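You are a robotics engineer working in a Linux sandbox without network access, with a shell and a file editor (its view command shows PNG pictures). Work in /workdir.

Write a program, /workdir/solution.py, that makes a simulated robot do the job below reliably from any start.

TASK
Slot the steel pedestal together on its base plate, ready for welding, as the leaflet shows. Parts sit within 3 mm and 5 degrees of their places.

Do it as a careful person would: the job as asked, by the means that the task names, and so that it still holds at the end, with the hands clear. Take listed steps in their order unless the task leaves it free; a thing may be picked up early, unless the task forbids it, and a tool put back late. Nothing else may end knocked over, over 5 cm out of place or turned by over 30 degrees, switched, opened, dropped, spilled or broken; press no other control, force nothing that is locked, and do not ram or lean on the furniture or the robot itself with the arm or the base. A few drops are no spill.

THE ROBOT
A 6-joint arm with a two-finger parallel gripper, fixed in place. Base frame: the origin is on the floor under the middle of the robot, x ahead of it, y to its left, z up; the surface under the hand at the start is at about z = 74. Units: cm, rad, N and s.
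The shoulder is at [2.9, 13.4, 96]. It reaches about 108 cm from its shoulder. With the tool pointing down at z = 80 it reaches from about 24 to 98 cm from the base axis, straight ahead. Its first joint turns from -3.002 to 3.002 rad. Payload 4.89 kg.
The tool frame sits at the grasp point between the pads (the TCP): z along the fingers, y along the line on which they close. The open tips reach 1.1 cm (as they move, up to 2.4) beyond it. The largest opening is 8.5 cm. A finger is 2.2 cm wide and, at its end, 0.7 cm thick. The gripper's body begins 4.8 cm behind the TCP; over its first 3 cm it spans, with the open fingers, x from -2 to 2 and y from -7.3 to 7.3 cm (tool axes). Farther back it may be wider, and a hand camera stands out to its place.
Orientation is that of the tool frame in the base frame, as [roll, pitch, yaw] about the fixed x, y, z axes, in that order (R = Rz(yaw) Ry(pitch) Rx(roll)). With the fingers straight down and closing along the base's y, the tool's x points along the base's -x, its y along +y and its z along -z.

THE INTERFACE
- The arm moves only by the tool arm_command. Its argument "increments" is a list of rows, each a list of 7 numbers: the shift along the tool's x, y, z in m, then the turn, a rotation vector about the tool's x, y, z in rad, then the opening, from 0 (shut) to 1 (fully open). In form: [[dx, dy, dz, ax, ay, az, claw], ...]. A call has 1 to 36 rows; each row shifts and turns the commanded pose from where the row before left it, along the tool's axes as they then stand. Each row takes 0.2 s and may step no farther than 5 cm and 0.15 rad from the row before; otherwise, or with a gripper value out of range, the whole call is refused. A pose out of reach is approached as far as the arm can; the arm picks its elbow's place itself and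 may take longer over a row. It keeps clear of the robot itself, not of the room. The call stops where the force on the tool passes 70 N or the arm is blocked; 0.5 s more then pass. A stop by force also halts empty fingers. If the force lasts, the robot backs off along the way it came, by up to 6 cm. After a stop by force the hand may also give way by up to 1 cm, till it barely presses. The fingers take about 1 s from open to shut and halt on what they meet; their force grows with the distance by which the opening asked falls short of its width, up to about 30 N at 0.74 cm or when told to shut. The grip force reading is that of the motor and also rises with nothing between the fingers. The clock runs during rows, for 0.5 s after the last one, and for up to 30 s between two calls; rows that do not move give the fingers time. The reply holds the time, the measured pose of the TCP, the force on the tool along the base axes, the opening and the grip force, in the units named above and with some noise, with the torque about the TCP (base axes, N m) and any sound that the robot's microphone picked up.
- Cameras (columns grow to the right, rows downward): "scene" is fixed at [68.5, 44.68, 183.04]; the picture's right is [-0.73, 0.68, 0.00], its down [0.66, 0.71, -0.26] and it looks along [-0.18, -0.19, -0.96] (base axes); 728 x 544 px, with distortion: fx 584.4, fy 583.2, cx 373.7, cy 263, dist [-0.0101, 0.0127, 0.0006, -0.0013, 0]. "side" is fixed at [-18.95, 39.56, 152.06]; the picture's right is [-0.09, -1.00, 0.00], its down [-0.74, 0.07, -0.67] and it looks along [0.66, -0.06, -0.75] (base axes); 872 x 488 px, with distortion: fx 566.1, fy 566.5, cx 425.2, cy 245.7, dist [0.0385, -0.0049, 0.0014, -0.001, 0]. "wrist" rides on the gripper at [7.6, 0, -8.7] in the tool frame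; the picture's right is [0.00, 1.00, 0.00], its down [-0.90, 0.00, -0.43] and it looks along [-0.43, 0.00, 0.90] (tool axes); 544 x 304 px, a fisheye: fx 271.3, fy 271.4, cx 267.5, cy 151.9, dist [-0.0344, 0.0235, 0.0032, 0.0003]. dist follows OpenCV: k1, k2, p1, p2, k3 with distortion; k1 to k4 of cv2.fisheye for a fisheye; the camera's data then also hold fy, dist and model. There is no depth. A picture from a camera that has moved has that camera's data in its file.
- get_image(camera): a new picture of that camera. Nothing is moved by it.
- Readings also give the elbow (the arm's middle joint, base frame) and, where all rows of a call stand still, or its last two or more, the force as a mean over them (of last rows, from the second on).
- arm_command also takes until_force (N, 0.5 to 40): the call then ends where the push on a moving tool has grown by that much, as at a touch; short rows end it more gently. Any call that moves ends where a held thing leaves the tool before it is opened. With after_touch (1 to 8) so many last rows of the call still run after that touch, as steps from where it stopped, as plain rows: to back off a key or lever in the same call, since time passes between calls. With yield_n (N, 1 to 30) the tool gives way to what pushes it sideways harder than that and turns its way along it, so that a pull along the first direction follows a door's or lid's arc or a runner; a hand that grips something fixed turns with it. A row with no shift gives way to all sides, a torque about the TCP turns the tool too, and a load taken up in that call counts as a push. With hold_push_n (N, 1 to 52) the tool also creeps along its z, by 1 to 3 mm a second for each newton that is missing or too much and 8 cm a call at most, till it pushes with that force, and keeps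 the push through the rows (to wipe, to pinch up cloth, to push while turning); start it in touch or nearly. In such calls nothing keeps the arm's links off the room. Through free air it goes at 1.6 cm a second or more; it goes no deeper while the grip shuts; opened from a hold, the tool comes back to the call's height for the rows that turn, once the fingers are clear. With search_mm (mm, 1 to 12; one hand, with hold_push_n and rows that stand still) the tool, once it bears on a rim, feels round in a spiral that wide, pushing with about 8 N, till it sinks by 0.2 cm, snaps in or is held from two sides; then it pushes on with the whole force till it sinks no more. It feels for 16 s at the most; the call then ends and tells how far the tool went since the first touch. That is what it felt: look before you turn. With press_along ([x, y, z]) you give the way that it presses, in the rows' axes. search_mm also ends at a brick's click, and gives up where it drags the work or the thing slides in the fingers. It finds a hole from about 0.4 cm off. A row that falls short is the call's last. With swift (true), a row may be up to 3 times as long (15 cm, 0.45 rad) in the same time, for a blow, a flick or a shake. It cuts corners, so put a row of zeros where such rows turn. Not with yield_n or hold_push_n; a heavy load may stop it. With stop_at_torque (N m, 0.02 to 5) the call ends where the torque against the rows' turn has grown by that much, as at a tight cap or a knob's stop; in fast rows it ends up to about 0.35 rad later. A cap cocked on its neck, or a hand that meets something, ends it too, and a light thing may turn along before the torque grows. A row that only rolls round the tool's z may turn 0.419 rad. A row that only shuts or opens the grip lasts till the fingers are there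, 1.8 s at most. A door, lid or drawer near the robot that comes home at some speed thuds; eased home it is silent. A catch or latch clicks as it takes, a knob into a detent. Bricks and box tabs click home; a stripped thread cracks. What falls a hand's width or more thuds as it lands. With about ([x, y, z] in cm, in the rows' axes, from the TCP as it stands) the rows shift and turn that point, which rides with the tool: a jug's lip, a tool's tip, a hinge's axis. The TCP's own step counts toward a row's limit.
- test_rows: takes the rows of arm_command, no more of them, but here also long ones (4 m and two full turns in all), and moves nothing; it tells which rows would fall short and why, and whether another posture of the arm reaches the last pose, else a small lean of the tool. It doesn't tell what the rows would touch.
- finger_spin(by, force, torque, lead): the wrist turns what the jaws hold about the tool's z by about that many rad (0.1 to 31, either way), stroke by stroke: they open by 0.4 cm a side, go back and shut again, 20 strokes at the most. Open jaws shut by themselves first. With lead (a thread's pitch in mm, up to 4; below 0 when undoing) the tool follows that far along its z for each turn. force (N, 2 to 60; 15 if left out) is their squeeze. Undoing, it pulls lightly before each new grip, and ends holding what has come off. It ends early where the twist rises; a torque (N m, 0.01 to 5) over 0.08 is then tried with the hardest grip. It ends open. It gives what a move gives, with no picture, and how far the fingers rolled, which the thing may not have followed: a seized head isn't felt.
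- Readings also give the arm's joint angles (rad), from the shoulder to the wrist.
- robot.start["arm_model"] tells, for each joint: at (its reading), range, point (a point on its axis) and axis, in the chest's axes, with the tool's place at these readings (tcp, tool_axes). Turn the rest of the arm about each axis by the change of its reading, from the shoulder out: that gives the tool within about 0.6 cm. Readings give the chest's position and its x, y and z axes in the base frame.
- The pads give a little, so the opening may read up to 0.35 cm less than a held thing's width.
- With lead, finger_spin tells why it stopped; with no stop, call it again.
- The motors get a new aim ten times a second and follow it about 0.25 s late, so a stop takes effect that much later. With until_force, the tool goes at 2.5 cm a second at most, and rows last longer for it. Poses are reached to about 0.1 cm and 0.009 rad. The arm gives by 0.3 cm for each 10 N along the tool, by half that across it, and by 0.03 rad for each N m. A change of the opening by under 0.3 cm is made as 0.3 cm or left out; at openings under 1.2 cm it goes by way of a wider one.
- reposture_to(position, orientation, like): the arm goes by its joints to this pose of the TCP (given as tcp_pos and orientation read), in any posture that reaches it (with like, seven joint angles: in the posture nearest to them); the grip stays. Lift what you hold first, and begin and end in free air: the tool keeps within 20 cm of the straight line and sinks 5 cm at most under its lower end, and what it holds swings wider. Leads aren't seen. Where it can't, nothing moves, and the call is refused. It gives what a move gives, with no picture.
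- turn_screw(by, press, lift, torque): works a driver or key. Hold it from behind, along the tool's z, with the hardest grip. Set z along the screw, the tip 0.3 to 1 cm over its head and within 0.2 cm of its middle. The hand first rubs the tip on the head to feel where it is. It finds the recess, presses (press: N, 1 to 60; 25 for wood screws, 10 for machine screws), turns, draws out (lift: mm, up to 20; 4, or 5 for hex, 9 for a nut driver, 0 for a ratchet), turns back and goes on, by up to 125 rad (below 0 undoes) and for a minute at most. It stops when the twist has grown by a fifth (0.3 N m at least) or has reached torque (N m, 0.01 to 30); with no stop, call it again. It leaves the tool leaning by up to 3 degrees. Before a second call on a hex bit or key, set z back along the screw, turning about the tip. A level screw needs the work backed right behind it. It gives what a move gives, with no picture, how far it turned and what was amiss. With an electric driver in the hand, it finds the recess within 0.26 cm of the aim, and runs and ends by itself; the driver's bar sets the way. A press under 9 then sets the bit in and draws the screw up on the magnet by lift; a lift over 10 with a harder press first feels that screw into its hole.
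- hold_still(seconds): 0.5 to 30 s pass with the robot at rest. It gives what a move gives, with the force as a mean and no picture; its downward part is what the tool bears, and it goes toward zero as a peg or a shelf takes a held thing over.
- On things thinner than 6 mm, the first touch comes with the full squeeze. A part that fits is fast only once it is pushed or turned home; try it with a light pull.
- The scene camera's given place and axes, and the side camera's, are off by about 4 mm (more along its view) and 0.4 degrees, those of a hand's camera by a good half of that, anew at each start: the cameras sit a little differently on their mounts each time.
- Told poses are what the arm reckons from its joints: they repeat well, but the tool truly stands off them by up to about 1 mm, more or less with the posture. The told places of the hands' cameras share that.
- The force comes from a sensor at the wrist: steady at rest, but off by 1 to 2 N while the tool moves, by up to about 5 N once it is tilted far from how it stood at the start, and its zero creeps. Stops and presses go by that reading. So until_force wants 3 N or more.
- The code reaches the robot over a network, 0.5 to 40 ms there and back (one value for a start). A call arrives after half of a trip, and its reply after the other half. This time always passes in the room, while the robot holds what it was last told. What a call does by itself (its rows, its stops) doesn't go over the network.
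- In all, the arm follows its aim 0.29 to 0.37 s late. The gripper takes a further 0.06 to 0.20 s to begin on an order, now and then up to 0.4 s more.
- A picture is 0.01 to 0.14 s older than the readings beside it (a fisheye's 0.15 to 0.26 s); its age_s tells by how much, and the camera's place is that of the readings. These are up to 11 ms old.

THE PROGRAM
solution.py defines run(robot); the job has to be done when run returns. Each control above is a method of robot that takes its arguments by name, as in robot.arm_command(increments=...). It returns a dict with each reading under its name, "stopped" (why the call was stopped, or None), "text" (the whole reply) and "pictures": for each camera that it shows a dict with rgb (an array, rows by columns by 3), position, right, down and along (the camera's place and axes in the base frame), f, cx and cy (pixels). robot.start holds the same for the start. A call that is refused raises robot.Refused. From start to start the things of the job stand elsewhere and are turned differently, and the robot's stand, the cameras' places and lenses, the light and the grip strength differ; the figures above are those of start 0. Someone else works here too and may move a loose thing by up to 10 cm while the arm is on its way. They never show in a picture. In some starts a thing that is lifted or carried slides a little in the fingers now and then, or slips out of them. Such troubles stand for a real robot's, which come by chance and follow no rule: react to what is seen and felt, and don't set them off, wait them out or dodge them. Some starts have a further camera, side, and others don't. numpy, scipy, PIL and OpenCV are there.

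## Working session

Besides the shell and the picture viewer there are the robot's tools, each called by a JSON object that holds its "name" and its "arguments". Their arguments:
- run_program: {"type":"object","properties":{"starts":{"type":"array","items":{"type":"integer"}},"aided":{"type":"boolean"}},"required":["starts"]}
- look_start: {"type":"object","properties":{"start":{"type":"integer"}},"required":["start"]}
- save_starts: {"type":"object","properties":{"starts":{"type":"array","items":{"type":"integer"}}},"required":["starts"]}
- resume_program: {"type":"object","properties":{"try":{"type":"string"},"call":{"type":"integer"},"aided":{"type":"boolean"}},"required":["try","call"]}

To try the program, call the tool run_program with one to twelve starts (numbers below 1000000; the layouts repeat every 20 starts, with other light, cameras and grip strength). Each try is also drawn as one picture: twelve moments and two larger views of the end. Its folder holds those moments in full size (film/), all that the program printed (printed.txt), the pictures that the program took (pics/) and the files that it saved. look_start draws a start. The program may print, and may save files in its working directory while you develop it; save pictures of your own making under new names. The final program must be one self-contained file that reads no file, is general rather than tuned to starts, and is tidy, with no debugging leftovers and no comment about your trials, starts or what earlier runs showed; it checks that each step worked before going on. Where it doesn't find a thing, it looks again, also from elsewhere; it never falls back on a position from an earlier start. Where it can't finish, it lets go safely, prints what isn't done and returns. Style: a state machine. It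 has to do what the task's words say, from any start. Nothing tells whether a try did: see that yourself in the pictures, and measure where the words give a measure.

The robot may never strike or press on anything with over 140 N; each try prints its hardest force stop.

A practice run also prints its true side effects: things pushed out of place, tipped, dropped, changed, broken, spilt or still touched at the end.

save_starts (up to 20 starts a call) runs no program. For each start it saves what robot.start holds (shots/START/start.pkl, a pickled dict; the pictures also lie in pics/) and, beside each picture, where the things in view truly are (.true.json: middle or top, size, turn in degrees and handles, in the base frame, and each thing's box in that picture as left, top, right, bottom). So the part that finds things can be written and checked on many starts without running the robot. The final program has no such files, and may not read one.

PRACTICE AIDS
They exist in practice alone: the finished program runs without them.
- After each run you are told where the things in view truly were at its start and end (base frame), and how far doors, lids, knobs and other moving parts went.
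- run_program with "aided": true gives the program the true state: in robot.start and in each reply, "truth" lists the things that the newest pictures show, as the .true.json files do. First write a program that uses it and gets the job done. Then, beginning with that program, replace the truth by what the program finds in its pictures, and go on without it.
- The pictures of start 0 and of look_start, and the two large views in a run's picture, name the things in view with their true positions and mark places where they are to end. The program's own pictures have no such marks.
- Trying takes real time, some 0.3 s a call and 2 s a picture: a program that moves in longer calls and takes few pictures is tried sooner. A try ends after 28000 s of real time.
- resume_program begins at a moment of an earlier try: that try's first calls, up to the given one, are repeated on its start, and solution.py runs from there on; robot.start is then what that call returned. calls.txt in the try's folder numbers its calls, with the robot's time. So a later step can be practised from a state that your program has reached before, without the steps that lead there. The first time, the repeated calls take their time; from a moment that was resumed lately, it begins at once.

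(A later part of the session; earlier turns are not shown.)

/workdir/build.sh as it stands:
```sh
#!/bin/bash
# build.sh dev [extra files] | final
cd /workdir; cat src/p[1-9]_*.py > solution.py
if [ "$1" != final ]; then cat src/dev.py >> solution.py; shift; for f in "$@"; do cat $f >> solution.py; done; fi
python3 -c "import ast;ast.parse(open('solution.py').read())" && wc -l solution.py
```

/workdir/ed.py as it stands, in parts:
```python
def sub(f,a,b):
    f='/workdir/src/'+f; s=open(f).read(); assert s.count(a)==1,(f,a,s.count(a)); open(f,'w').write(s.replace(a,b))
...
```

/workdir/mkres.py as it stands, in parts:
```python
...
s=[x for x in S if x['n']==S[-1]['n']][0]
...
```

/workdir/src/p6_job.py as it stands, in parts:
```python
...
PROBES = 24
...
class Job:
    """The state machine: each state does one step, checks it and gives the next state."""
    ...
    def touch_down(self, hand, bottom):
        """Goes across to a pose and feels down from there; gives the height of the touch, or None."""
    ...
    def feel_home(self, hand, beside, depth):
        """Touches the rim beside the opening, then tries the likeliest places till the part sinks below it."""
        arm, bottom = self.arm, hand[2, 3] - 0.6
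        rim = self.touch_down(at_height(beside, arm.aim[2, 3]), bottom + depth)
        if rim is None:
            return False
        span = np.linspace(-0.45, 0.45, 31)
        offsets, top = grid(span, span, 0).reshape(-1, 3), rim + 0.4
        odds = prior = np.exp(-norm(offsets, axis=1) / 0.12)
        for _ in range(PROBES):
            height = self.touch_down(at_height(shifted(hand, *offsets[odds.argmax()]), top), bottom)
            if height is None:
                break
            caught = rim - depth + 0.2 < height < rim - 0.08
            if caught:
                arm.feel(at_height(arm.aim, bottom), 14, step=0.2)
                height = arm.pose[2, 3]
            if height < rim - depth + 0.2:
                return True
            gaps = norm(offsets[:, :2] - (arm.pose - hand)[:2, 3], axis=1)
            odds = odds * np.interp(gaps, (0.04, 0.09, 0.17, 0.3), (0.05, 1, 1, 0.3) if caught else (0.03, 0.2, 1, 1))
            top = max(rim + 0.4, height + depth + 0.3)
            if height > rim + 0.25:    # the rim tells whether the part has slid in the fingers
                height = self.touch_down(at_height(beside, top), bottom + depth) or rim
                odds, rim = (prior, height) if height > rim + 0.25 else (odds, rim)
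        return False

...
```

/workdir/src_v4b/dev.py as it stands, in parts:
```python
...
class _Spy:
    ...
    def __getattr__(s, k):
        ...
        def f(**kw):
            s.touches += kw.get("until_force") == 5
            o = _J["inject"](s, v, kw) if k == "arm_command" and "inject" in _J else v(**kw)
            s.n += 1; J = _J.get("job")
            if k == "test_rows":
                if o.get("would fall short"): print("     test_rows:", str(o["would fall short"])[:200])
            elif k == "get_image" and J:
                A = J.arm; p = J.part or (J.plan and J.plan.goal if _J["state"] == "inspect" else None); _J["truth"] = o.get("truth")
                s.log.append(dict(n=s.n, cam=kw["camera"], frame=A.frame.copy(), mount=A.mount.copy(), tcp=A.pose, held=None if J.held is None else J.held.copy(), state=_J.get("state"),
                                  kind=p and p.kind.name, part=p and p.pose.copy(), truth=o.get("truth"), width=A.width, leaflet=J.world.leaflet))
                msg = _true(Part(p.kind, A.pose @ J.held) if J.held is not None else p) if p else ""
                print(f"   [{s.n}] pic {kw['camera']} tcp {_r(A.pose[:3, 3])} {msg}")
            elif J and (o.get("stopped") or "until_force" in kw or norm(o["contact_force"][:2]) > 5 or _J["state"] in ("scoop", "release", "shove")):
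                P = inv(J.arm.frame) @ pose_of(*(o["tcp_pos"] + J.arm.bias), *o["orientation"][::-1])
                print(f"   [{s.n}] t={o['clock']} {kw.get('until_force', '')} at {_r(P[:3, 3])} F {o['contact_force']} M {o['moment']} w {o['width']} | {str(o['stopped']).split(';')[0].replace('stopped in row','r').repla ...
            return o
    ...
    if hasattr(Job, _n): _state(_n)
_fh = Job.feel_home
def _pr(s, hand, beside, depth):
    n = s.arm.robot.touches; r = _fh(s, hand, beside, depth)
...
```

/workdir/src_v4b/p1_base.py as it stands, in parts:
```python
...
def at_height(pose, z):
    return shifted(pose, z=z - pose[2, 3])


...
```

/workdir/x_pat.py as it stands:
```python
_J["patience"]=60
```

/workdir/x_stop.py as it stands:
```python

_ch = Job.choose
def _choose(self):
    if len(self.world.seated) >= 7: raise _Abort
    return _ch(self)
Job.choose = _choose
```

```bash
cd /workdir; python3 sm.py 029 | cut -c1-170 | grep -v "  plan" | sed 's/stopped in row [0-9]*: the held thing left.*/drop/'
```

```text
##### 029_start65 w1 w1 r1 r1 r1 p2 p2 p1 b1 b1 l1 l1 b2 b1 b1 b1 | scans 3 exam 7 base [] maxF 3.1 left []
  224 trouble: the part is not between the fingers
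  230   found wide bush [17.42, -19.71, 1.25] [0.6, -0.0, -0.0] err [0.16, 0.07, -0.02] tilt 0
##### 029_start66 w1 w1 r1(sl1.65) r1 r1(sl0.38) p1(sl0.61) p2 p1 b1 b1 l1 l1 b1 b1 b1 b1(sl0.95) | scans 6 exam 9 base [] maxF 3.1 left []
  206 trouble: drop
  231   found top plate [22.27, -11.02, 2.49] [5.8, -9.5, -0.3] err [-0.06, 0.01, -0.01] tilt 10
##### 029_start67 w1 w1 r24(sl0.35)[0.04,0.06]FAIL r1(sl2.11) r1 r1 p2 p2 p1 b1 b1 l1 l1 b1 b1 b1 b1 | scans 8 exam 8 base ['([0.03, -0.02], -0.0)'] maxF 3.5 left []
  187 == put_aside cross rib call 237 t=524.9 w=0.4
  198   found cross rib [-27.94, -1.5, 3.9] [-179.9, 0.0, 0.0] err [-0.07, -0.03, -0.02] tilt 0
##### 029_start68 w1 w1 r1 r1 r1 p2 p2 p1 b1 b1 l1(sl0.36) l1 b1 b1 b1 b1 | scans 4 exam 7 base [] maxF 2.4 left []
  169 trouble: drop
  175   found end plate [-18.19, -3.49, 4.35] [151.5, -0.0, -0.0] err [0.02, -0.06, -0.09] tilt 0
##### 029_start69 w1 w1 r1 r1 r1 p2 p2 p1 b2 b1 l1 l1 b4[0.09,-0.09] b1 b1 b1 | scans 9 exam 8 base ['([0.01, -0.0], 0.0)'] maxF 10.7 left []
  262 trouble: the part is not between the fingers
  276   found wide bush [25.44, 19.66, 1.25] [-1.9, 0.0, -0.0] err [-0.06, 0.08, 0.05] tilt 0
##### 029_start70 w1 w1 r1 r1 r1 p2 p2 p1 b1 b1 l1 l1 b2 b1 b1 b1 | scans 5 exam 6 base [] maxF 3.3 left []
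##### 029_start71 w1 w3[0.04,0.08] r1 r1 r1(sl0.4) p2 p2 p1 b1 b1 l1 l1(sl0.42) b1 b2 b1 b1 | scans 9 exam 11 base ['([0.02, -0.02], -0.0)'] maxF 13.1 left []
  302 trouble: drop
  321   found lifting lug [-18.81, -9.35, 1.6] [138.6, -0.0, 90.0] err [-0.02, 0.04, -0.01] tilt 90
  338   found lifting lug [-18.1, -9.99, 1.6] [89.5, -0.0, 90.0] err [-0.02, -0.03, -0.01] tilt 90
  377 trouble: the part is not between the fingers
  383   found corner boss [4.12, -11.32, 1.25] [0.0, -0.0, -0.0] err [0.03, 0.05, -0.06] tilt 0
##### 029_start72 w1 w1 r1 r1 r1 p2 p2 p1 b1 b1 l1 l1 b1 b1 b1 b1 | scans 8 exam 6 base [] maxF 13.4 left []
##### 029_start73 w1 w1 r1 r1 r1 p2 p2 p1 b1 b1 l1 l1 b1 b1 b1 b1 | scans 7 exam 8 base [] maxF 3.3 left []
##### 029_start74 w1 w1 r1 r1 r1 p2 p1(sl1.22) p1 b1 b1 l1(sl0.38) l1 b1 b4[0.04,-0.09] b1 b2 | scans 10 exam 12 base ['([-0.03, 0.04], -0.0)'] maxF 11.0 left []
  372 trouble: drop
  405   found corner boss [39.5, 6.3, 2.65] [3.4, 0.0, 0.0] err [-0.06, -0.13, -0.05] tilt 0
##### 029_start75 w1 w1 r1 r1 r1 p2 p2 p1 b1 b1 l1 l1 b1 b1 b1 b2 | scans 9 exam 6 base [] maxF 12.9 left []
##### 029_start76 w1 w1 r1 r1 r1 p2 p2 p1 b1 b1 l1 l1 b2 b1 b1 b1 | scans 5 exam 7 base [] maxF 3.4 left []
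```

```bash
cd /workdir; grep -n -m1 -A16 "== grasp cross rib" runs/029_start67/full.txt | cut -c1-130; sed -n '183,186p' runs/029_start67/full.txt | cut -c1-130; grep -m2 -A2 "== inspect" runs/029_start67/full.txt | cut -c1-130
```

```text
130:== grasp cross rib call 129 t=231.8 w=1.89
131-   [131] t=235.3 5 at [24.46, -3.02, 4.64] F [-0.1, -0.1, 0.3] M [0.02, -0.02, 0.01] w 1.89 | None
132-== carry cross rib call 133 t=238.4 w=0.4
133-   [135] pic wrist tcp [5.46, -0.0, 13.37] TRUE-exp [-0.11, -0.04, -0.04] at [5.36, 0.0, 11.58] yaw 45.0 tilt 0
134-     fit_edges ([0.006, 0.027, 0.0, -0.0], 0.97)
135-== insert cross rib call 135 t=242.7 w=0.4
136-   [138] t=249.5 5 at [6.07, 0.6, 10.28] F [0.0, -0.8, 0.5] M [0.11, 0.0, 0.02] w 0.4 | r 19: F
137-   [140] t=257.2 5 at [5.51, -0.04, 5.6] F [-0.4, -0.5, 0.0] M [0.08, -0.07, 0.03] w 0.4 | r 29: F
138-   [141] t=258.7 14 at [5.53, -0.02, 5.6] F [-0.3, -0.6, 1.2] M [0.08, -0.06, 0.03] w 0.4 | r 5: F
139-   [146] t=270.7 5 at [5.44, -0.05, 5.62] F [-0.2, -0.6, 0.8] M [0.09, -0.05, 0.01] w 0.4 | r 29: F
140-   [147] t=272.2 14 at [5.44, -0.05, 5.62] F [-0.7, -0.7, 1.3] M [0.08, -0.09, 0.0] w 0.4 | r 5: F
141-   [150] t=281.9 5 at [5.48, -0.07, 5.64] F [0.7, 0.3, -1.4] M [0.1, -0.05, 0.01] w 0.4 | r 29: F
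142-   [151] t=283.4 14 at [5.46, -0.07, 5.6] F [-0.1, -0.2, 1.2] M [0.07, -0.08, 0.01] w 0.4 | r 5: F
143-   [155] t=294.2 5 at [5.48, 0.03, 5.61] F [-0.1, -0.4, 0.2] M [0.06, -0.03, 0.02] w 0.4 | r 29: F
144-   [156] t=295.8 14 at [5.48, 0.03, 5.61] F [-0.3, -0.7, 1.5] M [0.09, 0.0, 0.01] w 0.4 | r 5: F
145-   [160] t=304.2 5 at [5.56, -0.12, 8.09] F [-0.3, -0.7, 0.5] M [0.13, -0.05, 0.01] w 0.4 | r 17: F
146-   [161] t=308.2 14 at [5.54, -0.07, 5.6] F [0.3, 0.1, 1.0] M [-0.01, 0.1, 0.0] w 0.4 | r 18: F
   [233] t=515.7 5 at [5.56, 0.05, 7.91] F [-0.7, 0.6, -1.8] M [0.05, 0.06, 0.0] w 0.4 | r 30: F
   [234] t=519.5 14 at [5.54, 0.02, 5.6] F [-1.0, -0.3, 1.7] M [-0.02, 0.03, -0.01] w 0.4 | r 17: F
     PROBE cross rib False off [0.04, 0.06, 0.35] touches 24 slide 0.35
   [237] pic wrist tcp [0.07, -2.96, 19.96] TRUE-exp [-0.08, -0.04, -0.33] at [-0.01, -2.96, 17.88] yaw 45.0 tilt 0
== inspect  call 103 t=188.4 w=1.27
   [105] pic wrist tcp [-0.05, 1.98, 13.16] TRUE-exp [-0.08, -0.08, -0.02] at [-0.08, 1.92, 3.28] yaw -45.0 tilt 0
     fit_edges ([0.125, -0.028, 0.0, 0.002, 0.0, 0.0], 0.76)
--
== inspect  call 124 t=223.6 w=1.27
   [126] pic wrist tcp [0.01, -2.0, 13.24] TRUE-exp [-0.08, -0.04, -0.02] at [-0.08, -2.04, 3.28] yaw -45.0 tilt 0
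     fit_edges ([0.081, 0.005, 0.0, 0.002, -0.0, -0.0], 0.75)
```

```bash
cd /workdir; cat > e1.py <<'E'
from ed import *
sub('p6_job.py', "        for _ in range(PROBES):\n", "        for probe in range(PROBES):\n")
sub('p6_job.py', '''            if height > rim + 0.25:    # the rim tells whether the part has slid in the fingers
                height = self.touch_down(at_height(beside, top), bottom + depth) or rim
                odds, rim = (prior, height) if height > rim + 0.25 else (odds, rim)
''', '''            if height > rim + 0.25 or probe % 5 == 2:    # the rim tells whether the part has slid in the fingers
                before, rim = rim, self.touch_down(at_height(beside, top), bottom + depth) or rim
                odds = prior if abs(rim - before) > 0.15 else odds
''')
sub('dev.py', '''s.touches += kw.get("until_force") == 5''', '''pass''')
sub('dev.py', '''_fh = Job.feel_home
''', '''_fh = Job.feel_home; _td = Job.touch_down
def _tdc(s, *a): s.arm.robot.touches += 1; return _td(s, *a)
Job.touch_down = _tdc
''')
E
python3 e1.py; python3 mkres.py 029_start67 127; sed -i 's/>= 7/>= 4/' x_stop.py; ./build.sh dev x_pat.py x_stop.py x_res.py
```

```text
resume at call 126 loose 14 seated 2 leads 0
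1734 solution.py
```

{"name": "resume_program", "arguments": {"try": "029_start67", "call": 126, "aided": true}}

```text
start 67: the program ran to its end; ended at 336 s after 52 calls; force stops 0; side effects: none; picture: runs/030_start67/film.png
truly, at the start (base frame, cm): long web middle [34.6, 57.3, 77.7], turned -45.0 degrees; long web middle [31.1, 53.7, 77.7], turned -45.0 degrees; cross rib middle [71.8, 20.2, 76.9], turned -45.0 degrees; cross rib middle [68.2, 16.6, 76.9], turned -45.0 degrees; cross rib middle [64.7, 13.1, 76.9], turned -45.0 degrees; end plate middle [22.6, 52.3, 77.4], turned -45.0 degrees; end plate middle [29.7, 45.3, 77.4], turned -45.0 degrees; slotted top plate middle [62.6, 3.9, 76.6], turned -45.0 degrees; wide bush middle [84.6, 5.2, 75.2], turned 136.0 degrees; wide bush middle [37.3, 24.3, 75.2], turned -55.0 degrees; lifting lug middle [18.7, 47.0, 76.8], turned -45.0 degrees; lifting lug middle [24.4, 41.4, 76.8], turned -45.0 degrees; corner boss middle [84.7, 22.1, 75.2], turned -147.0 degrees; corner boss middle [88.7, 0.0, 75.2], turned 146.0 degrees; corner boss middle [46.4, 11.8, 75.2], turned -7.0 degrees; corner boss middle [46.0, 20.3, 75.2], turned -55.0 degrees
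truly, at the end (base frame, cm): long web middle [48.1, 31.1, 77.3], turned -45.0 degrees; long web middle [50.9, 33.9, 77.3], turned -45.0 degrees; cross rib middle [71.8, 20.2, 76.9], turned -45.0 degrees; cross rib middle [49.5, 32.5, 77.5], turned 45.0 degrees; cross rib middle [53.4, 28.6, 77.5], turned 45.0 degrees; end plate middle [22.6, 52.3, 77.4], turned -45.0 degrees; end plate middle [29.7, 45.3, 77.4], turned -45.0 degrees; slotted top plate middle [62.6, 3.9, 76.6], turned -45.0 degrees; wide bush middle [84.6, 5.2, 75.2], turned 136.0 degrees; wide bush middle [37.3, 24.3, 75.2], turned -55.0 degrees; lifting lug middle [18.7, 47.0, 76.8], turned -45.0 degrees; lifting lug middle [24.4, 41.4, 76.8], turned -45.0 degrees; corner boss middle [84.7, 22.1, 75.2], turned -147.0 degrees; corner boss middle [88.7, 0.0, 75.2], turned 146.0 degrees; corner boss middle [46.4, 11.8, 75.2], turned -7.0 degrees; corner boss middle [46.0, 20.3, 75.2], turned -55.0 degrees
END real 92 s; calls 178 pics 6 left ['cross rib', 'end plate', 'end plate', 'top plate', 'wide bush', 'wide bush', 'lifting lug',
```

```bash
cd /workdir; python3 sm.py 030 | cut -c1-120; grep -m1 -A12 "== insert" runs/030_start67/full.txt | cut -c1-110; ./build.sh dev x_pat.py; rm -rf src_v4c; cp -r src src_v4c
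```

```text
##### 030_start67 r5(sl0.49)[0.04,-0.01] r1 | scans 0 exam 0 base [] maxF 2.5 left ['cross rib', 'end plate', 'end plate
== insert cross rib call 136 t=243.7 w=0.4
   [140] t=251.6 5 at [6.08, 0.67, 10.11] F [-0.4, -0.9, 0.5] M [0.14, -0.08, 0.01] w 0.4 | r 19: F
   [142] t=259.2 5 at [5.49, -0.05, 5.55] F [0.0, -0.4, 0.9] M [0.06, -0.01, 0.02] w 0.4 | r 28: F
   [143] t=260.8 14 at [5.49, -0.05, 5.55] F [0.1, -0.1, 1.2] M [0.06, 0.0, 0.02] w 0.4 | r 5: F
   [146] t=270.5 5 at [5.53, 0.0, 5.53] F [-0.1, -0.4, 0.6] M [0.09, -0.09, 0.01] w 0.4 | r 29: F
   [147] t=272.0 14 at [5.53, 0.0, 5.53] F [-0.7, -0.5, 2.4] M [0.0, 0.08, 0.0] w 0.4 | r 5: F
   [150] t=281.8 5 at [5.47, 0.03, 5.54] F [-0.2, -0.1, 0.6] M [0.02, -0.01, 0.01] w 0.4 | r 29: F
   [151] t=283.4 14 at [5.47, 0.02, 5.54] F [-0.7, -0.9, 1.4] M [0.06, 0.0, 0.01] w 0.4 | r 5: F
   [153] t=287.4 5 at [6.1, 0.63, 10.59] F [0.0, -0.4, 0.7] M [0.04, 0.0, 0.0] w 0.4 | r 4: F
   [156] t=296.1 5 at [5.54, -0.0, 5.6] F [0.6, -0.4, 0.7] M [0.09, 0.0, 0.0] w 0.4 | r 29: F
     PROBE cross rib True off [0.04, -0.01, 0.49] touches 5 slide 0.49
== release cross rib call 156 t=296.1 w=0.4
   [157] t=297.7  at [5.54, -0.0, 5.6] F [0.1, -0.4, 0.4] M [0.06, 0.01, 0.0] w 1.27 | None
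1726 solution.py
```

{"name": "run_program", "arguments": {"starts": [77,78,79,80,81,82,83,84,85,86,87,88], "aided": true}}

```text
start 77: the program ran to its end; ended at 757 s after 445 calls; force stops 0; side effects: none; picture: runs/031_start77/film.png
truly, at the start (base frame, cm): long web middle [20.5, 64.4, 77.7], turned -45.0 degrees; long web middle [17.0, 60.8, 77.7], turned -45.0 degrees; cross rib middle [57.6, 27.2, 76.9], turned -45.0 degrees; cross rib middle [54.1, 23.7, 76.9], turned -45.0 degrees; cross rib middle [50.6, 20.2, 76.9], turned -45.0 degrees; end plate middle [8.5, 59.4, 77.4], turned -45.0 degrees; end plate middle [15.5, 52.3, 77.4], turned -45.0 degrees; slotted top plate middle [48.4, 11.0, 76.6], turned -45.0 degrees; wide bush middle [62.8, -0.4, 75.2], turned -19.0 degrees; wide bush middle [76.1, 16.4, 75.2], turned -52.0 degrees; lifting lug middle [4.6, 54.1, 76.8], turned -45.0 degrees; lifting lug middle [10.2, 48.4, 76.8], turned -45.0 degrees; corner boss middle [30.5, 26.5, 75.2], turned 13.0 degrees; corner boss middle [67.5, 7.4, 75.2], turned -12.0 degrees; corner boss middle [66.2, 28.8, 75.2], turned 62.0 degrees; corner boss middle [35.6, 21.1, 75.2], turned 36.0 degrees
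truly, at the end (base frame, cm): long web middle [33.9, 38.2, 77.3], turned -45.0 degrees; long web middle [36.7, 41.0, 77.3], turned -45.0 degrees; cross rib middle [39.2, 35.7, 77.5], turned 45.0 degrees; cross rib middle [35.3, 39.6, 77.5], turned 45.0 degrees; cross rib middle [31.5, 43.5, 77.5], turned 45.0 degrees; end plate middle [40.8, 34.1, 77.0], turned -135.0 degrees; end plate middle [29.8, 45.1, 77.0], turned -135.0 degrees; slotted top plate middle [35.3, 39.6, 80.2], turned -45.0 degrees; wide bush middle [37.3, 37.7, 80.8], turned 30.0 degrees; wide bush middle [33.4, 41.6, 80.8], turned -12.0 degrees; lifting lug middle [40.3, 34.6, 81.9], turned -135.0 degrees; lifting lug middle [30.3, 44.5, 81.9], turned -135.0 degrees; corner boss middle [46.3, 36.1, 75.3], turned 11.0 degrees; corner boss middle [31.7, 50.6, 75.3], turned 48.0 degrees; corner boss middle [24.4, 43.2, 75.3], turned 92.0 degrees; corner boss middle [38.9, 28.7, 75.3], turned 66.0 degrees
END real 727 s; calls 445 pics 93 left []

start 78: the program ran to its end; ended at 1039 s after 596 calls; force stops 0; side effects: none; picture: runs/031_start78/film.png
truly, at the start (base frame, cm): long web middle [41.7, 71.4, 77.7], turned -45.0 degrees; long web middle [38.2, 67.9, 77.7], turned -45.0 degrees; cross rib middle [78.8, 34.3, 76.9], turned -45.0 degrees; cross rib middle [75.3, 30.8, 76.9], turned -45.0 degrees; cross rib middle [71.8, 27.2, 76.9], turned -45.0 degrees; end plate middle [29.7, 66.5, 77.4], turned -45.0 degrees; end plate middle [36.8, 59.4, 77.4], turned -45.0 degrees; slotted top plate middle [69.6, 18.0, 76.6], turned -45.0 degrees; wide bush middle [90.2, 13.3, 75.2], turned -174.0 degrees; wide bush middle [54.4, 22.4, 75.2], turned 136.0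 degrees; lifting lug middle [25.8, 61.2, 76.8], turned -45.0 degrees; lifting lug middle [31.5, 55.5, 76.8], turned -45.0 degrees; corner boss middle [95.9, 32.5, 75.2], turned -142.0 degrees; corner boss middle [65.2, 11.2, 75.2], turned 17.0 degrees; corner boss middle [81.7, 3.0, 75.2], turned 85.0 degrees; corner boss middle [61.0, 29.5, 75.2], turned -53.0 degrees
truly, at the end (base frame, cm): long web middle [55.1, 45.3, 77.3], turned -45.0 degrees; long web middle [58.0, 48.1, 77.3], turned -45.0 degrees; cross rib middle [52.6, 50.6, 77.5], turned 45.0 degrees; cross rib middle [56.5, 46.7, 77.5], turned 45.0 degrees; cross rib middle [60.4, 42.8, 77.5], turned 45.0 degrees; end plate middle [62.0, 41.2, 77.0], turned -135.0 degrees; end plate middle [51.0, 52.2, 77.0], turned -135.0 degrees; slotted top plate middle [56.6, 46.7, 80.2], turned -45.0 degrees; wide bush middle [58.5, 44.8, 80.8], turned -144.0 degrees; wide bush middle [54.6, 48.7, 80.8], turned 156.0 degrees; lifting lug middle [61.5, 41.7, 81.9], turned 45.0 degrees; lifting lug middle [51.6, 51.6, 81.9], turned -135.0 degrees; corner boss middle [60.2, 35.8, 75.3], turned -142.0 degrees; corner boss middle [45.6, 50.3, 75.3], turned 57.0 degrees; corner boss middle [67.5, 43.1, 75.3], turned 107.0 degrees; corner boss middle [52.9, 57.7, 75.3], turned 27.0 degrees
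END real 1083 s; calls 596 pics 132 left []

start 79: the program ran to its end; ended at 1126 s after 616 calls; force stops 0; side effects: none; picture: runs/031_start79/film.png
truly, at the start (base frame, cm): long web middle [27.6, 64.3, 77.7], turned -45.0 degrees; long web middle [24.0, 60.8, 77.7], turned -45.0 degrees; cross rib middle [64.7, 27.2, 76.9], turned -45.0 degrees; cross rib middle [61.2, 23.7, 76.9], turned -45.0 degrees; cross rib middle [57.6, 20.2, 76.9], turned -45.0 degrees; end plate middle [15.6, 59.4, 77.4], turned -45.0 degrees; end plate middle [22.6, 52.3, 77.4], turned -45.0 degrees; slotted top plate middle [55.5, 11.0, 76.6], turned -45.0 degrees; wide bush middle [51.4, 44.9, 75.2], turned 41.0 degrees; wide bush middle [77.2, 35.1, 75.2], turned -169.0 degrees; lifting lug middle [11.7, 54.1, 76.8], turned -45.0 degrees; lifting lug middle [17.3, 48.4, 76.8], turned -45.0 degrees; corner boss middle [49.7, 5.3, 75.2], turned 100.0 degrees; corner boss middle [81.3, 10.8, 75.2], turned -133.0 degrees; corner boss middle [58.2, 39.0, 75.2], turned 166.0 degrees; corner boss middle [79.6, 6.0, 75.2], turned 156.0 degrees
truly, at the end (base frame, cm): long web middle [41.0, 38.2, 77.3], turned -45.0 degrees; long web middle [43.8, 41.0, 77.3], turned -45.0 degrees; cross rib middle [38.6, 43.5, 77.5], turned 45.0 degrees; cross rib middle [42.4, 39.6, 77.5], turned 45.0 degrees; cross rib middle [46.3, 35.7, 77.5], turned 45.0 degrees; end plate middle [47.9, 34.1, 77.0], turned -135.0 degrees; end plate middle [37.0, 45.1, 77.0], turned -135.0 degrees; slotted top plate middle [42.4, 39.6, 80.2], turned -45.0 degrees; wide bush middle [44.4, 37.7, 80.8], turned 41.0 degrees; wide bush middle [40.5, 41.6, 80.8], turned 36.0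 degrees; lifting lug middle [47.4, 34.7, 81.9], turned -135.0 degrees; lifting lug middle [37.5, 44.6, 81.9], turned -135.0 degrees; corner boss middle [46.1, 28.7, 75.3], turned 159.0 degrees; corner boss middle [31.5, 43.2, 75.3], turned -93.0 degrees; corner boss middle [53.4, 36.0, 75.3], turned 165.0 degrees; corner boss middle [38.9, 50.6, 75.3], turned -155.0 degrees
END real 1150 s; calls 616 pics 155 left []

start 80: the program ran to its end; ended at 900 s after 499 calls; force stops 0; side effects: none; picture: runs/031_start80/film.png
truly, at the start (base frame, cm): long web middle [31.1, 60.8, 77.7], turned -45.0 degrees; long web middle [27.6, 57.3, 77.7], turned -45.0 degrees; cross rib middle [68.2, 23.7, 76.9], turned -45.0 degrees; cross rib middle [64.7, 20.2, 76.9], turned -45.0 degrees; cross rib middle [61.2, 16.6, 76.9], turned -45.0 degrees; end plate middle [19.1, 55.9, 77.4], turned -45.0 degrees; end plate middle [26.2, 48.8, 77.4], turned -45.0 degrees; slotted top plate middle [59.0, 7.4, 76.6], turned -45.0 degrees; wide bush middle [40.1, 27.2, 75.2], turned -39.0 degrees; wide bush middle [86.4, 7.1, 75.2], turned -88.0 degrees; lifting lug middle [15.2, 50.6, 76.8], turned -45.0 degrees; lifting lug middle [20.9, 44.9, 76.8], turned -45.0 degrees; corner boss middle [71.1, 5.9, 75.7], turned 56.0 degrees; corner boss middle [80.8, 6.1, 75.2], turned -143.0 degrees; corner boss middle [85.6, 30.2, 75.2], turned 44.0 degrees; corner boss middle [50.5, 5.0, 75.2], turned -39.0 degrees
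truly, at the end (base frame, cm): long web middle [44.5, 34.7, 77.3], turned -45.0 degrees; long web middle [47.3, 37.5, 77.3], turned -45.0 degrees; cross rib middle [42.1, 40.0, 77.5], turned 45.0 degrees; cross rib middle [46.0, 36.1, 77.5], turned 45.0 degrees; cross rib middle [49.8, 32.2, 77.5], turned 45.0 degrees; end plate middle [51.5, 30.6, 77.0], turned -135.0 degrees; end plate middle [40.5, 41.6, 77.0], turned -135.0 degrees; slotted top plate middle [45.9, 36.1, 80.2], turned -45.0 degrees; wide bush middle [47.9, 34.2, 80.8], turned -39.0 degrees; wide bush middle [44.0, 38.1, 80.8], turned -162.0 degrees; lifting lug middle [50.9, 31.2, 81.9], turned -135.0 degrees; lifting lug middle [41.0, 41.1, 81.9], turned -135.0 degrees; corner boss middle [42.4, 47.0, 75.3], turned 109.0 degrees; corner boss middle [35.0, 39.7, 75.3], turned -103.0 degrees; corner boss middle [56.9, 32.5, 75.3], turned 47.0 degrees; corner boss middle [49.6, 25.1, 75.3], turned 21.0 degrees
END real 867 s; calls 499 pics 115 left []

start 81: the program ran to its end; ended at 767 s after 450 calls; force stops 0; side effects: none; picture: runs/031_start81/film.png
truly, at the start (base frame, cm): long web middle [31.1, 67.9, 77.7], turned -45.0 degrees; long web middle [27.6, 64.4, 77.7], turned -45.0 degrees; cross rib middle [68.2, 30.8, 76.9], turned -45.0 degrees; cross rib middle [64.7, 27.2, 76.9], turned -45.0 degrees; cross rib middle [61.2, 23.7, 76.9], turned -45.0 degrees; end plate middle [19.1, 62.9, 77.4], turned -45.0 degrees; end plate middle [26.2, 55.9, 77.4], turned -45.0 degrees; slotted top plate middle [59.0, 14.5, 76.6], turned -45.0 degrees; wide bush middle [86.4, 31.6, 75.2], turned -49.0 degrees; wide bush middle [84.5, 24.7, 75.2], turned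 63.0 degrees; lifting lug middle [15.2, 57.6, 76.8], turned -45.0 degrees; lifting lug middle [20.8, 52.0, 76.8], turned -45.0 degrees; corner boss middle [62.8, 37.1, 75.2], turned -129.0 degrees; corner boss middle [56.0, 6.9, 75.2], turned 64.0 degrees; corner boss middle [70.1, 46.6, 75.2], turned -121.0 degrees; corner boss middle [76.3, 5.5, 75.2], turned 17.0 degrees
truly, at the end (base frame, cm): long web middle [44.5, 41.7, 77.3], turned -45.0 degrees; long web middle [47.4, 44.5, 77.3], turned -45.0 degrees; cross rib middle [42.1, 47.0, 77.5], turned 45.0 degrees; cross rib middle [45.9, 43.1, 77.5], turned 45.0 degrees; cross rib middle [49.9, 39.2, 77.5], turned 45.0 degrees; end plate middle [51.5, 37.6, 77.0], turned -135.0 degrees; end plate middle [40.5, 48.6, 77.0], turned -135.0 degrees; slotted top plate middle [45.9, 43.1, 80.2], turned -45.0 degrees; wide bush middle [47.9, 41.2, 80.8], turned -29.0 degrees; wide bush middle [44.0, 45.1, 80.8], turned 93.0 degrees; lifting lug middle [50.9, 38.2, 81.9], turned -135.0 degrees; lifting lug middle [41.0, 48.1, 81.9], turned -135.0 degrees; corner boss middle [35.0, 46.7, 75.3], turned -98.0 degrees; corner boss middle [42.4, 54.1, 75.3], turned 114.0 degrees; corner boss middle [57.0, 39.6, 75.3], turned -120.0 degrees; corner boss middle [49.6, 32.2, 75.3], turned 66.0 degrees
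END real 774 s; calls 450 pics 93 left []

start 82: the program ran to its end; ended at 758 s after 450 calls; force stops 0; side effects: none; picture: runs/031_start82/film.png
truly, at the start (base frame, cm): long web middle [31.1, 60.8, 77.7], turned -45.0 degrees; long web middle [27.6, 57.3, 77.7], turned -45.0 degrees; cross rib middle [68.2, 23.7, 76.9], turned -45.0 degrees; cross rib middle [64.7, 20.2, 76.9], turned -45.0 degrees; cross rib middle [61.2, 16.6, 76.9], turned -45.0 degrees; end plate middle [19.1, 55.9, 77.4], turned -45.0 degrees; end plate middle [26.2, 48.8, 77.4], turned -45.0 degrees; slotted top plate middle [59.0, 7.4, 76.6], turned -45.0 degrees; wide bush middle [52.0, 49.1, 75.2], turned 174.0 degrees; wide bush middle [82.2, 30.6, 75.2], turned -117.0 degrees; lifting lug middle [15.2, 50.6, 76.8], turned -45.0 degrees; lifting lug middle [20.9, 44.9, 76.8], turned -45.0 degrees; corner boss middle [39.4, 25.8, 75.2], turned -24.0 degrees; corner boss middle [84.3, 11.5, 75.2], turned 65.0 degrees; corner boss middle [53.7, 2.0, 75.2], turned -159.0 degrees; corner boss middle [69.5, 31.7, 75.2], turned -105.0 degrees
truly, at the end (base frame, cm): long web middle [44.5, 34.7, 77.3], turned -45.0 degrees; long web middle [47.4, 37.5, 77.3], turned -45.0 degrees; cross rib middle [42.1, 40.0, 77.5], turned 45.0 degrees; cross rib middle [46.0, 36.1, 77.5], turned 45.0 degrees; cross rib middle [49.9, 32.2, 77.5], turned 45.0 degrees; end plate middle [51.5, 30.6, 77.0], turned -135.0 degrees; end plate middle [40.5, 41.6, 77.0], turned -135.0 degrees; slotted top plate middle [46.0, 36.1, 80.2], turned -45.0 degrees; wide bush middle [48.0, 34.2, 80.8], turned 162.0 degrees; wide bush middle [44.1, 38.1, 80.8], turned -97.0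 degrees; lifting lug middle [50.9, 31.1, 81.9], turned -135.0 degrees; lifting lug middle [41.0, 41.0, 81.9], turned -135.0 degrees; corner boss middle [35.0, 39.7, 75.3], turned -3.0 degrees; corner boss middle [56.9, 32.4, 75.3], turned 85.0 degrees; corner boss middle [49.6, 25.1, 75.3], turned -119.0 degrees; corner boss middle [42.4, 47.0, 75.3], turned -75.0 degrees
END real 768 s; calls 450 pics 96 left []

start 83: the program ran to its end; ended at 870 s after 525 calls; force stops 0; side effects: none; picture: runs/031_start83/film.png
truly, at the start (base frame, cm): long web middle [31.1, 67.9, 77.7], turned -45.0 degrees; long web middle [27.6, 64.4, 77.7], turned -45.0 degrees; cross rib middle [68.2, 30.8, 76.9], turned -45.0 degrees; cross rib middle [64.7, 27.2, 76.9], turned -45.0 degrees; cross rib middle [61.2, 23.7, 76.9], turned -45.0 degrees; end plate middle [19.1, 62.9, 77.4], turned -45.0 degrees; end plate middle [26.2, 55.9, 77.4], turned -45.0 degrees; slotted top plate middle [59.0, 14.5, 76.6], turned -45.0 degrees; wide bush middle [46.4, 26.5, 75.2], turned 55.0 degrees; wide bush middle [91.8, 19.4, 75.2], turned 125.0 degrees; lifting lug middle [15.2, 57.6, 76.8], turned -45.0 degrees; lifting lug middle [20.8, 52.0, 76.8], turned -45.0 degrees; corner boss middle [83.8, 30.2, 75.2], turned 40.0 degrees; corner boss middle [87.3, 27.5, 75.2], turned 75.0 degrees; corner boss middle [78.2, 42.6, 75.2], turned 54.0 degrees; corner boss middle [69.3, 3.0, 75.2], turned 110.0 degrees
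truly, at the end (base frame, cm): long web middle [44.6, 41.7, 77.3], turned -45.0 degrees; long web middle [47.4, 44.6, 77.3], turned -45.0 degrees; cross rib middle [42.1, 47.1, 77.5], turned 45.0 degrees; cross rib middle [46.0, 43.2, 77.5], turned 45.0 degrees; cross rib middle [49.9, 39.3, 77.5], turned 45.0 degrees; end plate middle [51.5, 37.7, 77.0], turned -135.0 degrees; end plate middle [40.5, 48.7, 77.0], turned -135.0 degrees; slotted top plate middle [46.0, 43.2, 80.2], turned -45.0 degrees; wide bush middle [44.0, 45.1, 80.8], turned 76.0 degrees; wide bush middle [47.9, 41.3, 80.8], turned 143.0 degrees; lifting lug middle [50.9, 38.2, 81.9], turned -135.0 degrees; lifting lug middle [41.0, 48.1, 81.9], turned -135.0 degrees; corner boss middle [35.0, 46.8, 75.3], turned 72.0 degrees; corner boss middle [42.4, 54.1, 75.3], turned 108.0 degrees; corner boss middle [56.9, 39.5, 75.3], turned 63.0 degrees; corner boss middle [49.5, 32.2, 75.3], turned 162.0 degrees
END real 876 s; calls 525 pics 98 left []

start 84: the program ran to its end; ended at 1114 s after 616 calls; force stops 0; side effects: none; picture: runs/031_start84/film.png
truly, at the start (base frame, cm): long web middle [31.1, 75.0, 77.7], turned -45.0 degrees; long web middle [27.6, 71.4, 77.7], turned -45.0 degrees; cross rib middle [68.2, 37.8, 76.9], turned -45.0 degrees; cross rib middle [64.7, 34.3, 76.9], turned -45.0 degrees; cross rib middle [61.2, 30.8, 76.9], turned -45.0 degrees; end plate middle [19.1, 70.0, 77.4], turned -45.0 degrees; end plate middle [26.2, 62.9, 77.4], turned -45.0 degrees; slotted top plate middle [59.0, 21.6, 76.6], turned -45.0 degrees; wide bush middle [56.1, 11.5, 75.2], turned 18.0 degrees; wide bush middle [41.7, 30.4, 75.2], turned -35.0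 degrees; lifting lug middle [15.2, 64.7, 76.8], turned -45.0 degrees; lifting lug middle [20.8, 59.0, 76.8], turned -45.0 degrees; corner boss middle [70.2, 6.8, 75.2], turned 51.0 degrees; corner boss middle [88.1, 39.3, 75.2], turned -145.0 degrees; corner boss middle [45.9, 26.5, 75.2], turned -1.0 degrees; corner boss middle [43.7, 37.4, 75.2], turned 92.0 degrees
truly, at the end (base frame, cm): long web middle [44.6, 48.8, 77.3], turned -45.0 degrees; long web middle [47.4, 51.6, 77.3], turned -45.0 degrees; cross rib middle [42.1, 54.1, 77.5], turned 45.0 degrees; cross rib middle [46.0, 50.2, 77.5], turned 45.0 degrees; cross rib middle [49.9, 46.3, 77.5], turned 45.0 degrees; end plate middle [51.5, 44.7, 77.0], turned -135.0 degrees; end plate middle [40.5, 55.7, 77.0], turned -135.0 degrees; slotted top plate middle [46.0, 50.2, 80.2], turned -45.0 degrees; wide bush middle [47.9, 48.2, 80.8], turned 58.0 degrees; wide bush middle [44.1, 52.1, 80.8], turned -19.0 degrees; lifting lug middle [51.0, 45.3, 81.9], turned -135.0 degrees; lifting lug middle [41.1, 55.1, 81.9], turned -135.0 degrees; corner boss middle [70.2, 6.8, 75.2], turned 51.0 degrees; corner boss middle [88.1, 39.3, 75.2], turned -145.0 degrees; corner boss middle [45.9, 26.5, 75.2], turned -1.0 degrees; corner boss middle [49.5, 39.7, 75.8], turned 75.0 degrees
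NOTE search aborted
END real 1100 s; calls 616 pics 178 left ['corner boss', 'corner boss', 'corner boss', 'corner boss']

start 85: the program ran to its end; ended at 734 s after 444 calls; force stops 0; side effects: none; picture: runs/031_start85/film.png
truly, at the start (base frame, cm): long web middle [38.2, 60.8, 77.7], turned -45.0 degrees; long web middle [34.6, 57.3, 77.7], turned -45.0 degrees; cross rib middle [75.3, 23.7, 76.9], turned -45.0 degrees; cross rib middle [71.8, 20.2, 76.9], turned -45.0 degrees; cross rib middle [68.2, 16.6, 76.9], turned -45.0 degrees; end plate middle [26.2, 55.9, 77.4], turned -45.0 degrees; end plate middle [33.2, 48.8, 77.4], turned -45.0 degrees; slotted top plate middle [66.1, 7.4, 76.6], turned -45.0 degrees; wide bush middle [80.5, 27.2, 75.2], turned -40.0 degrees; wide bush middle [54.1, 8.4, 75.2], turned -90.0 degrees; lifting lug middle [22.3, 50.6, 76.8], turned -45.0 degrees; lifting lug middle [27.9, 44.9, 76.8], turned -45.0 degrees; corner boss middle [92.9, 15.3, 75.2], turned -144.0 degrees; corner boss middle [62.8, 1.9, 75.2], turned 26.0 degrees; corner boss middle [88.7, 20.9, 75.2], turned -19.0 degrees; corner boss middle [78.9, -0.7, 75.2], turned -141.0 degrees
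truly, at the end (base frame, cm): long web middle [51.6, 34.7, 77.3], turned -45.0 degrees; long web middle [54.4, 37.5, 77.3], turned -45.0 degrees; cross rib middle [49.2, 40.0, 77.5], turned 45.0 degrees; cross rib middle [53.0, 36.1, 77.5], turned 45.0 degrees; cross rib middle [56.9, 32.2, 77.5], turned 45.0 degrees; end plate middle [58.5, 30.6, 77.0], turned -135.0 degrees; end plate middle [47.5, 41.6, 77.0], turned -135.0 degrees; slotted top plate middle [53.0, 36.1, 80.2], turned -45.0 degrees; wide bush middle [51.1, 38.1, 80.8], turned -21.0 degrees; wide bush middle [54.9, 34.2, 80.8], turned -59.0 degrees; lifting lug middle [57.9, 31.2, 81.9], turned -135.0 degrees; lifting lug middle [48.0, 41.0, 81.9], turned -135.0 degrees; corner boss middle [42.0, 39.7, 75.3], turned -115.0 degrees; corner boss middle [49.4, 47.1, 75.3], turned 67.0 degrees; corner boss middle [64.0, 32.5, 75.3], turned -10.0 degrees; corner boss middle [56.6, 25.2, 75.3], turned -81.0 degrees
END real 692 s; calls 444 pics 88 left []

start 86: the program ran to its end; ended at 728 s after 426 calls; force stops 0; side effects: none; picture: runs/031_start86/film.png
truly, at the start (base frame, cm): long web middle [31.1, 60.8, 77.7], turned -45.0 degrees; long web middle [27.6, 57.3, 77.7], turned -45.0 degrees; cross rib middle [68.2, 23.7, 76.9], turned -45.0 degrees; cross rib middle [64.7, 20.2, 76.9], turned -45.0 degrees; cross rib middle [61.2, 16.6, 76.9], turned -45.0 degrees; end plate middle [19.1, 55.9, 77.4], turned -45.0 degrees; end plate middle [26.2, 48.8, 77.4], turned -45.0 degrees; slotted top plate middle [59.0, 7.4, 76.6], turned -45.0 degrees; wide bush middle [80.5, 2.2, 75.2], turned 57.0 degrees; wide bush middle [70.5, 30.3, 75.2], turned -144.0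 degrees; lifting lug middle [15.2, 50.6, 76.8], turned -45.0 degrees; lifting lug middle [20.9, 44.9, 76.8], turned -45.0 degrees; corner boss middle [77.3, 30.3, 75.2], turned -113.0 degrees; corner boss middle [81.6, 20.4, 75.2], turned 40.0 degrees; corner boss middle [55.4, 25.0, 75.2], turned -33.0 degrees; corner boss middle [82.0, -3.2, 75.2], turned 33.0 degrees
truly, at the end (base frame, cm): long web middle [44.5, 34.7, 77.3], turned -45.0 degrees; long web middle [47.4, 37.5, 77.3], turned -45.0 degrees; cross rib middle [42.0, 39.9, 77.5], turned 45.0 degrees; cross rib middle [46.0, 36.1, 77.5], turned 45.0 degrees; cross rib middle [49.9, 32.2, 77.5], turned 45.0 degrees; end plate middle [51.5, 30.6, 77.0], turned -135.0 degrees; end plate middle [40.5, 41.6, 77.0], turned -135.0 degrees; slotted top plate middle [46.0, 36.1, 80.2], turned -45.0 degrees; wide bush middle [47.9, 34.1, 80.8], turned 95.0 degrees; wide bush middle [44.0, 38.0, 80.8], turned -126.0 degrees; lifting lug middle [50.9, 31.2, 81.9], turned -135.0 degrees; lifting lug middle [41.0, 41.0, 81.9], turned -135.0 degrees; corner boss middle [49.5, 25.1, 75.3], turned -76.0 degrees; corner boss middle [56.9, 32.5, 75.3], turned 57.0 degrees; corner boss middle [42.4, 47.1, 75.3], turned 28.0 degrees; corner boss middle [35.0, 39.7, 75.3], turned 81.0 degrees
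END real 698 s; calls 426 pics 88 left []

start 87: the program ran to its end; ended at 745 s after 437 calls; force stops 0; side effects: none; picture: runs/031_start87/film.png
truly, at the start (base frame, cm): long web middle [34.6, 57.3, 77.7], turned -45.0 degrees; long web middle [31.1, 53.7, 77.7], turned -45.0 degrees; cross rib middle [71.8, 20.2, 76.9], turned -45.0 degrees; cross rib middle [68.2, 16.6, 76.9], turned -45.0 degrees; cross rib middle [64.7, 13.1, 76.9], turned -45.0 degrees; end plate middle [22.6, 52.3, 77.4], turned -45.0 degrees; end plate middle [29.7, 45.3, 77.4], turned -45.0 degrees; slotted top plate middle [62.6, 3.9, 76.6], turned -45.0 degrees; wide bush middle [84.6, 5.2, 75.2], turned 136.0 degrees; wide bush middle [37.3, 24.3, 75.2], turned -55.0 degrees; lifting lug middle [18.7, 47.0, 76.8], turned -45.0 degrees; lifting lug middle [24.4, 41.4, 76.8], turned -45.0 degrees; corner boss middle [84.7, 22.1, 75.2], turned -147.0 degrees; corner boss middle [88.7, 0.0, 75.2], turned 146.0 degrees; corner boss middle [46.4, 11.8, 75.2], turned -7.0 degrees; corner boss middle [46.0, 20.3, 75.2], turned -55.0 degrees
truly, at the end (base frame, cm): long web middle [48.1, 31.2, 77.3], turned -45.0 degrees; long web middle [50.9, 34.0, 77.3], turned -45.0 degrees; cross rib middle [45.6, 36.5, 77.5], turned 45.0 degrees; cross rib middle [49.5, 32.6, 77.5], turned 45.0 degrees; cross rib middle [53.4, 28.7, 77.5], turned 45.0 degrees; end plate middle [55.0, 27.1, 77.0], turned -135.0 degrees; end plate middle [44.0, 38.0, 77.0], turned -135.0 degrees; slotted top plate middle [49.5, 32.6, 80.2], turned -45.0 degrees; wide bush middle [51.5, 30.6, 80.8], turned 166.0 degrees; wide bush middle [47.6, 34.5, 80.8], turned -46.0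 degrees; lifting lug middle [54.4, 27.6, 81.9], turned -135.0 degrees; lifting lug middle [44.5, 37.5, 81.9], turned -135.0 degrees; corner boss middle [53.1, 21.6, 75.3], turned -110.0 degrees; corner boss middle [38.6, 36.2, 75.3], turned -171.0 degrees; corner boss middle [45.9, 43.5, 75.3], turned 43.0 degrees; corner boss middle [60.5, 29.0, 75.3], turned -45.0 degrees
END real 726 s; calls 437 pics 93 left []

start 88: the program ran to its end; ended at 870 s after 492 calls; force stops 0; side effects: none; picture: runs/031_start88/film.png
truly, at the start (base frame, cm): long web middle [27.6, 71.4, 77.7], turned -45.0 degrees; long web middle [24.0, 67.9, 77.7], turned -45.0 degrees; cross rib middle [64.7, 34.3, 76.9], turned -45.0 degrees; cross rib middle [61.2, 30.8, 76.9], turned -45.0 degrees; cross rib middle [57.6, 27.2, 76.9], turned -45.0 degrees; end plate middle [15.6, 66.5, 77.4], turned -45.0 degrees; end plate middle [22.6, 59.4, 77.4], turned -45.0 degrees; slotted top plate middle [55.5, 18.0, 76.6], turned -45.0 degrees; wide bush middle [84.9, 16.8, 75.2], turned 91.0 degrees; wide bush middle [68.7, 37.0, 75.2], turned -24.0 degrees; lifting lug middle [11.7, 61.2, 76.8], turned -45.0 degrees; lifting lug middle [17.3, 55.5, 76.8], turned -45.0 degrees; corner boss middle [63.6, 47.0, 75.2], turned 98.0 degrees; corner boss middle [42.6, 21.9, 75.2], turned 92.0 degrees; corner boss middle [67.0, 8.2, 75.2], turned -118.0 degrees; corner boss middle [77.8, 31.0, 75.2], turned -131.0 degrees
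truly, at the end (base frame, cm): long web middle [41.0, 45.2, 77.3], turned -45.0 degrees; long web middle [43.9, 48.1, 77.3], turned -45.0 degrees; cross rib middle [38.5, 50.5, 77.5], turned 45.0 degrees; cross rib middle [42.4, 46.7, 77.5], turned 45.0 degrees; cross rib middle [46.3, 42.8, 77.5], turned 45.0 degrees; end plate middle [47.9, 41.2, 77.0], turned -135.0 degrees; end plate middle [37.0, 52.2, 77.0], turned -135.0 degrees; slotted top plate middle [42.4, 46.7, 80.2], turned -45.0 degrees; wide bush middle [44.4, 44.8, 80.8], turned 128.0 degrees; wide bush middle [40.5, 48.7, 80.8], turned 36.0 degrees; lifting lug middle [47.3, 41.7, 81.9], turned -135.0 degrees; lifting lug middle [37.5, 51.7, 81.9], turned -135.0 degrees; corner boss middle [31.5, 50.3, 75.3], turned 119.0 degrees; corner boss middle [46.0, 35.7, 75.3], turned 115.0 degrees; corner boss middle [53.4, 43.1, 75.3], turned -81.0 degrees; corner boss middle [38.8, 57.7, 75.3], turned -86.0 degrees
END real 822 s; calls 492 pics 104 left []
```

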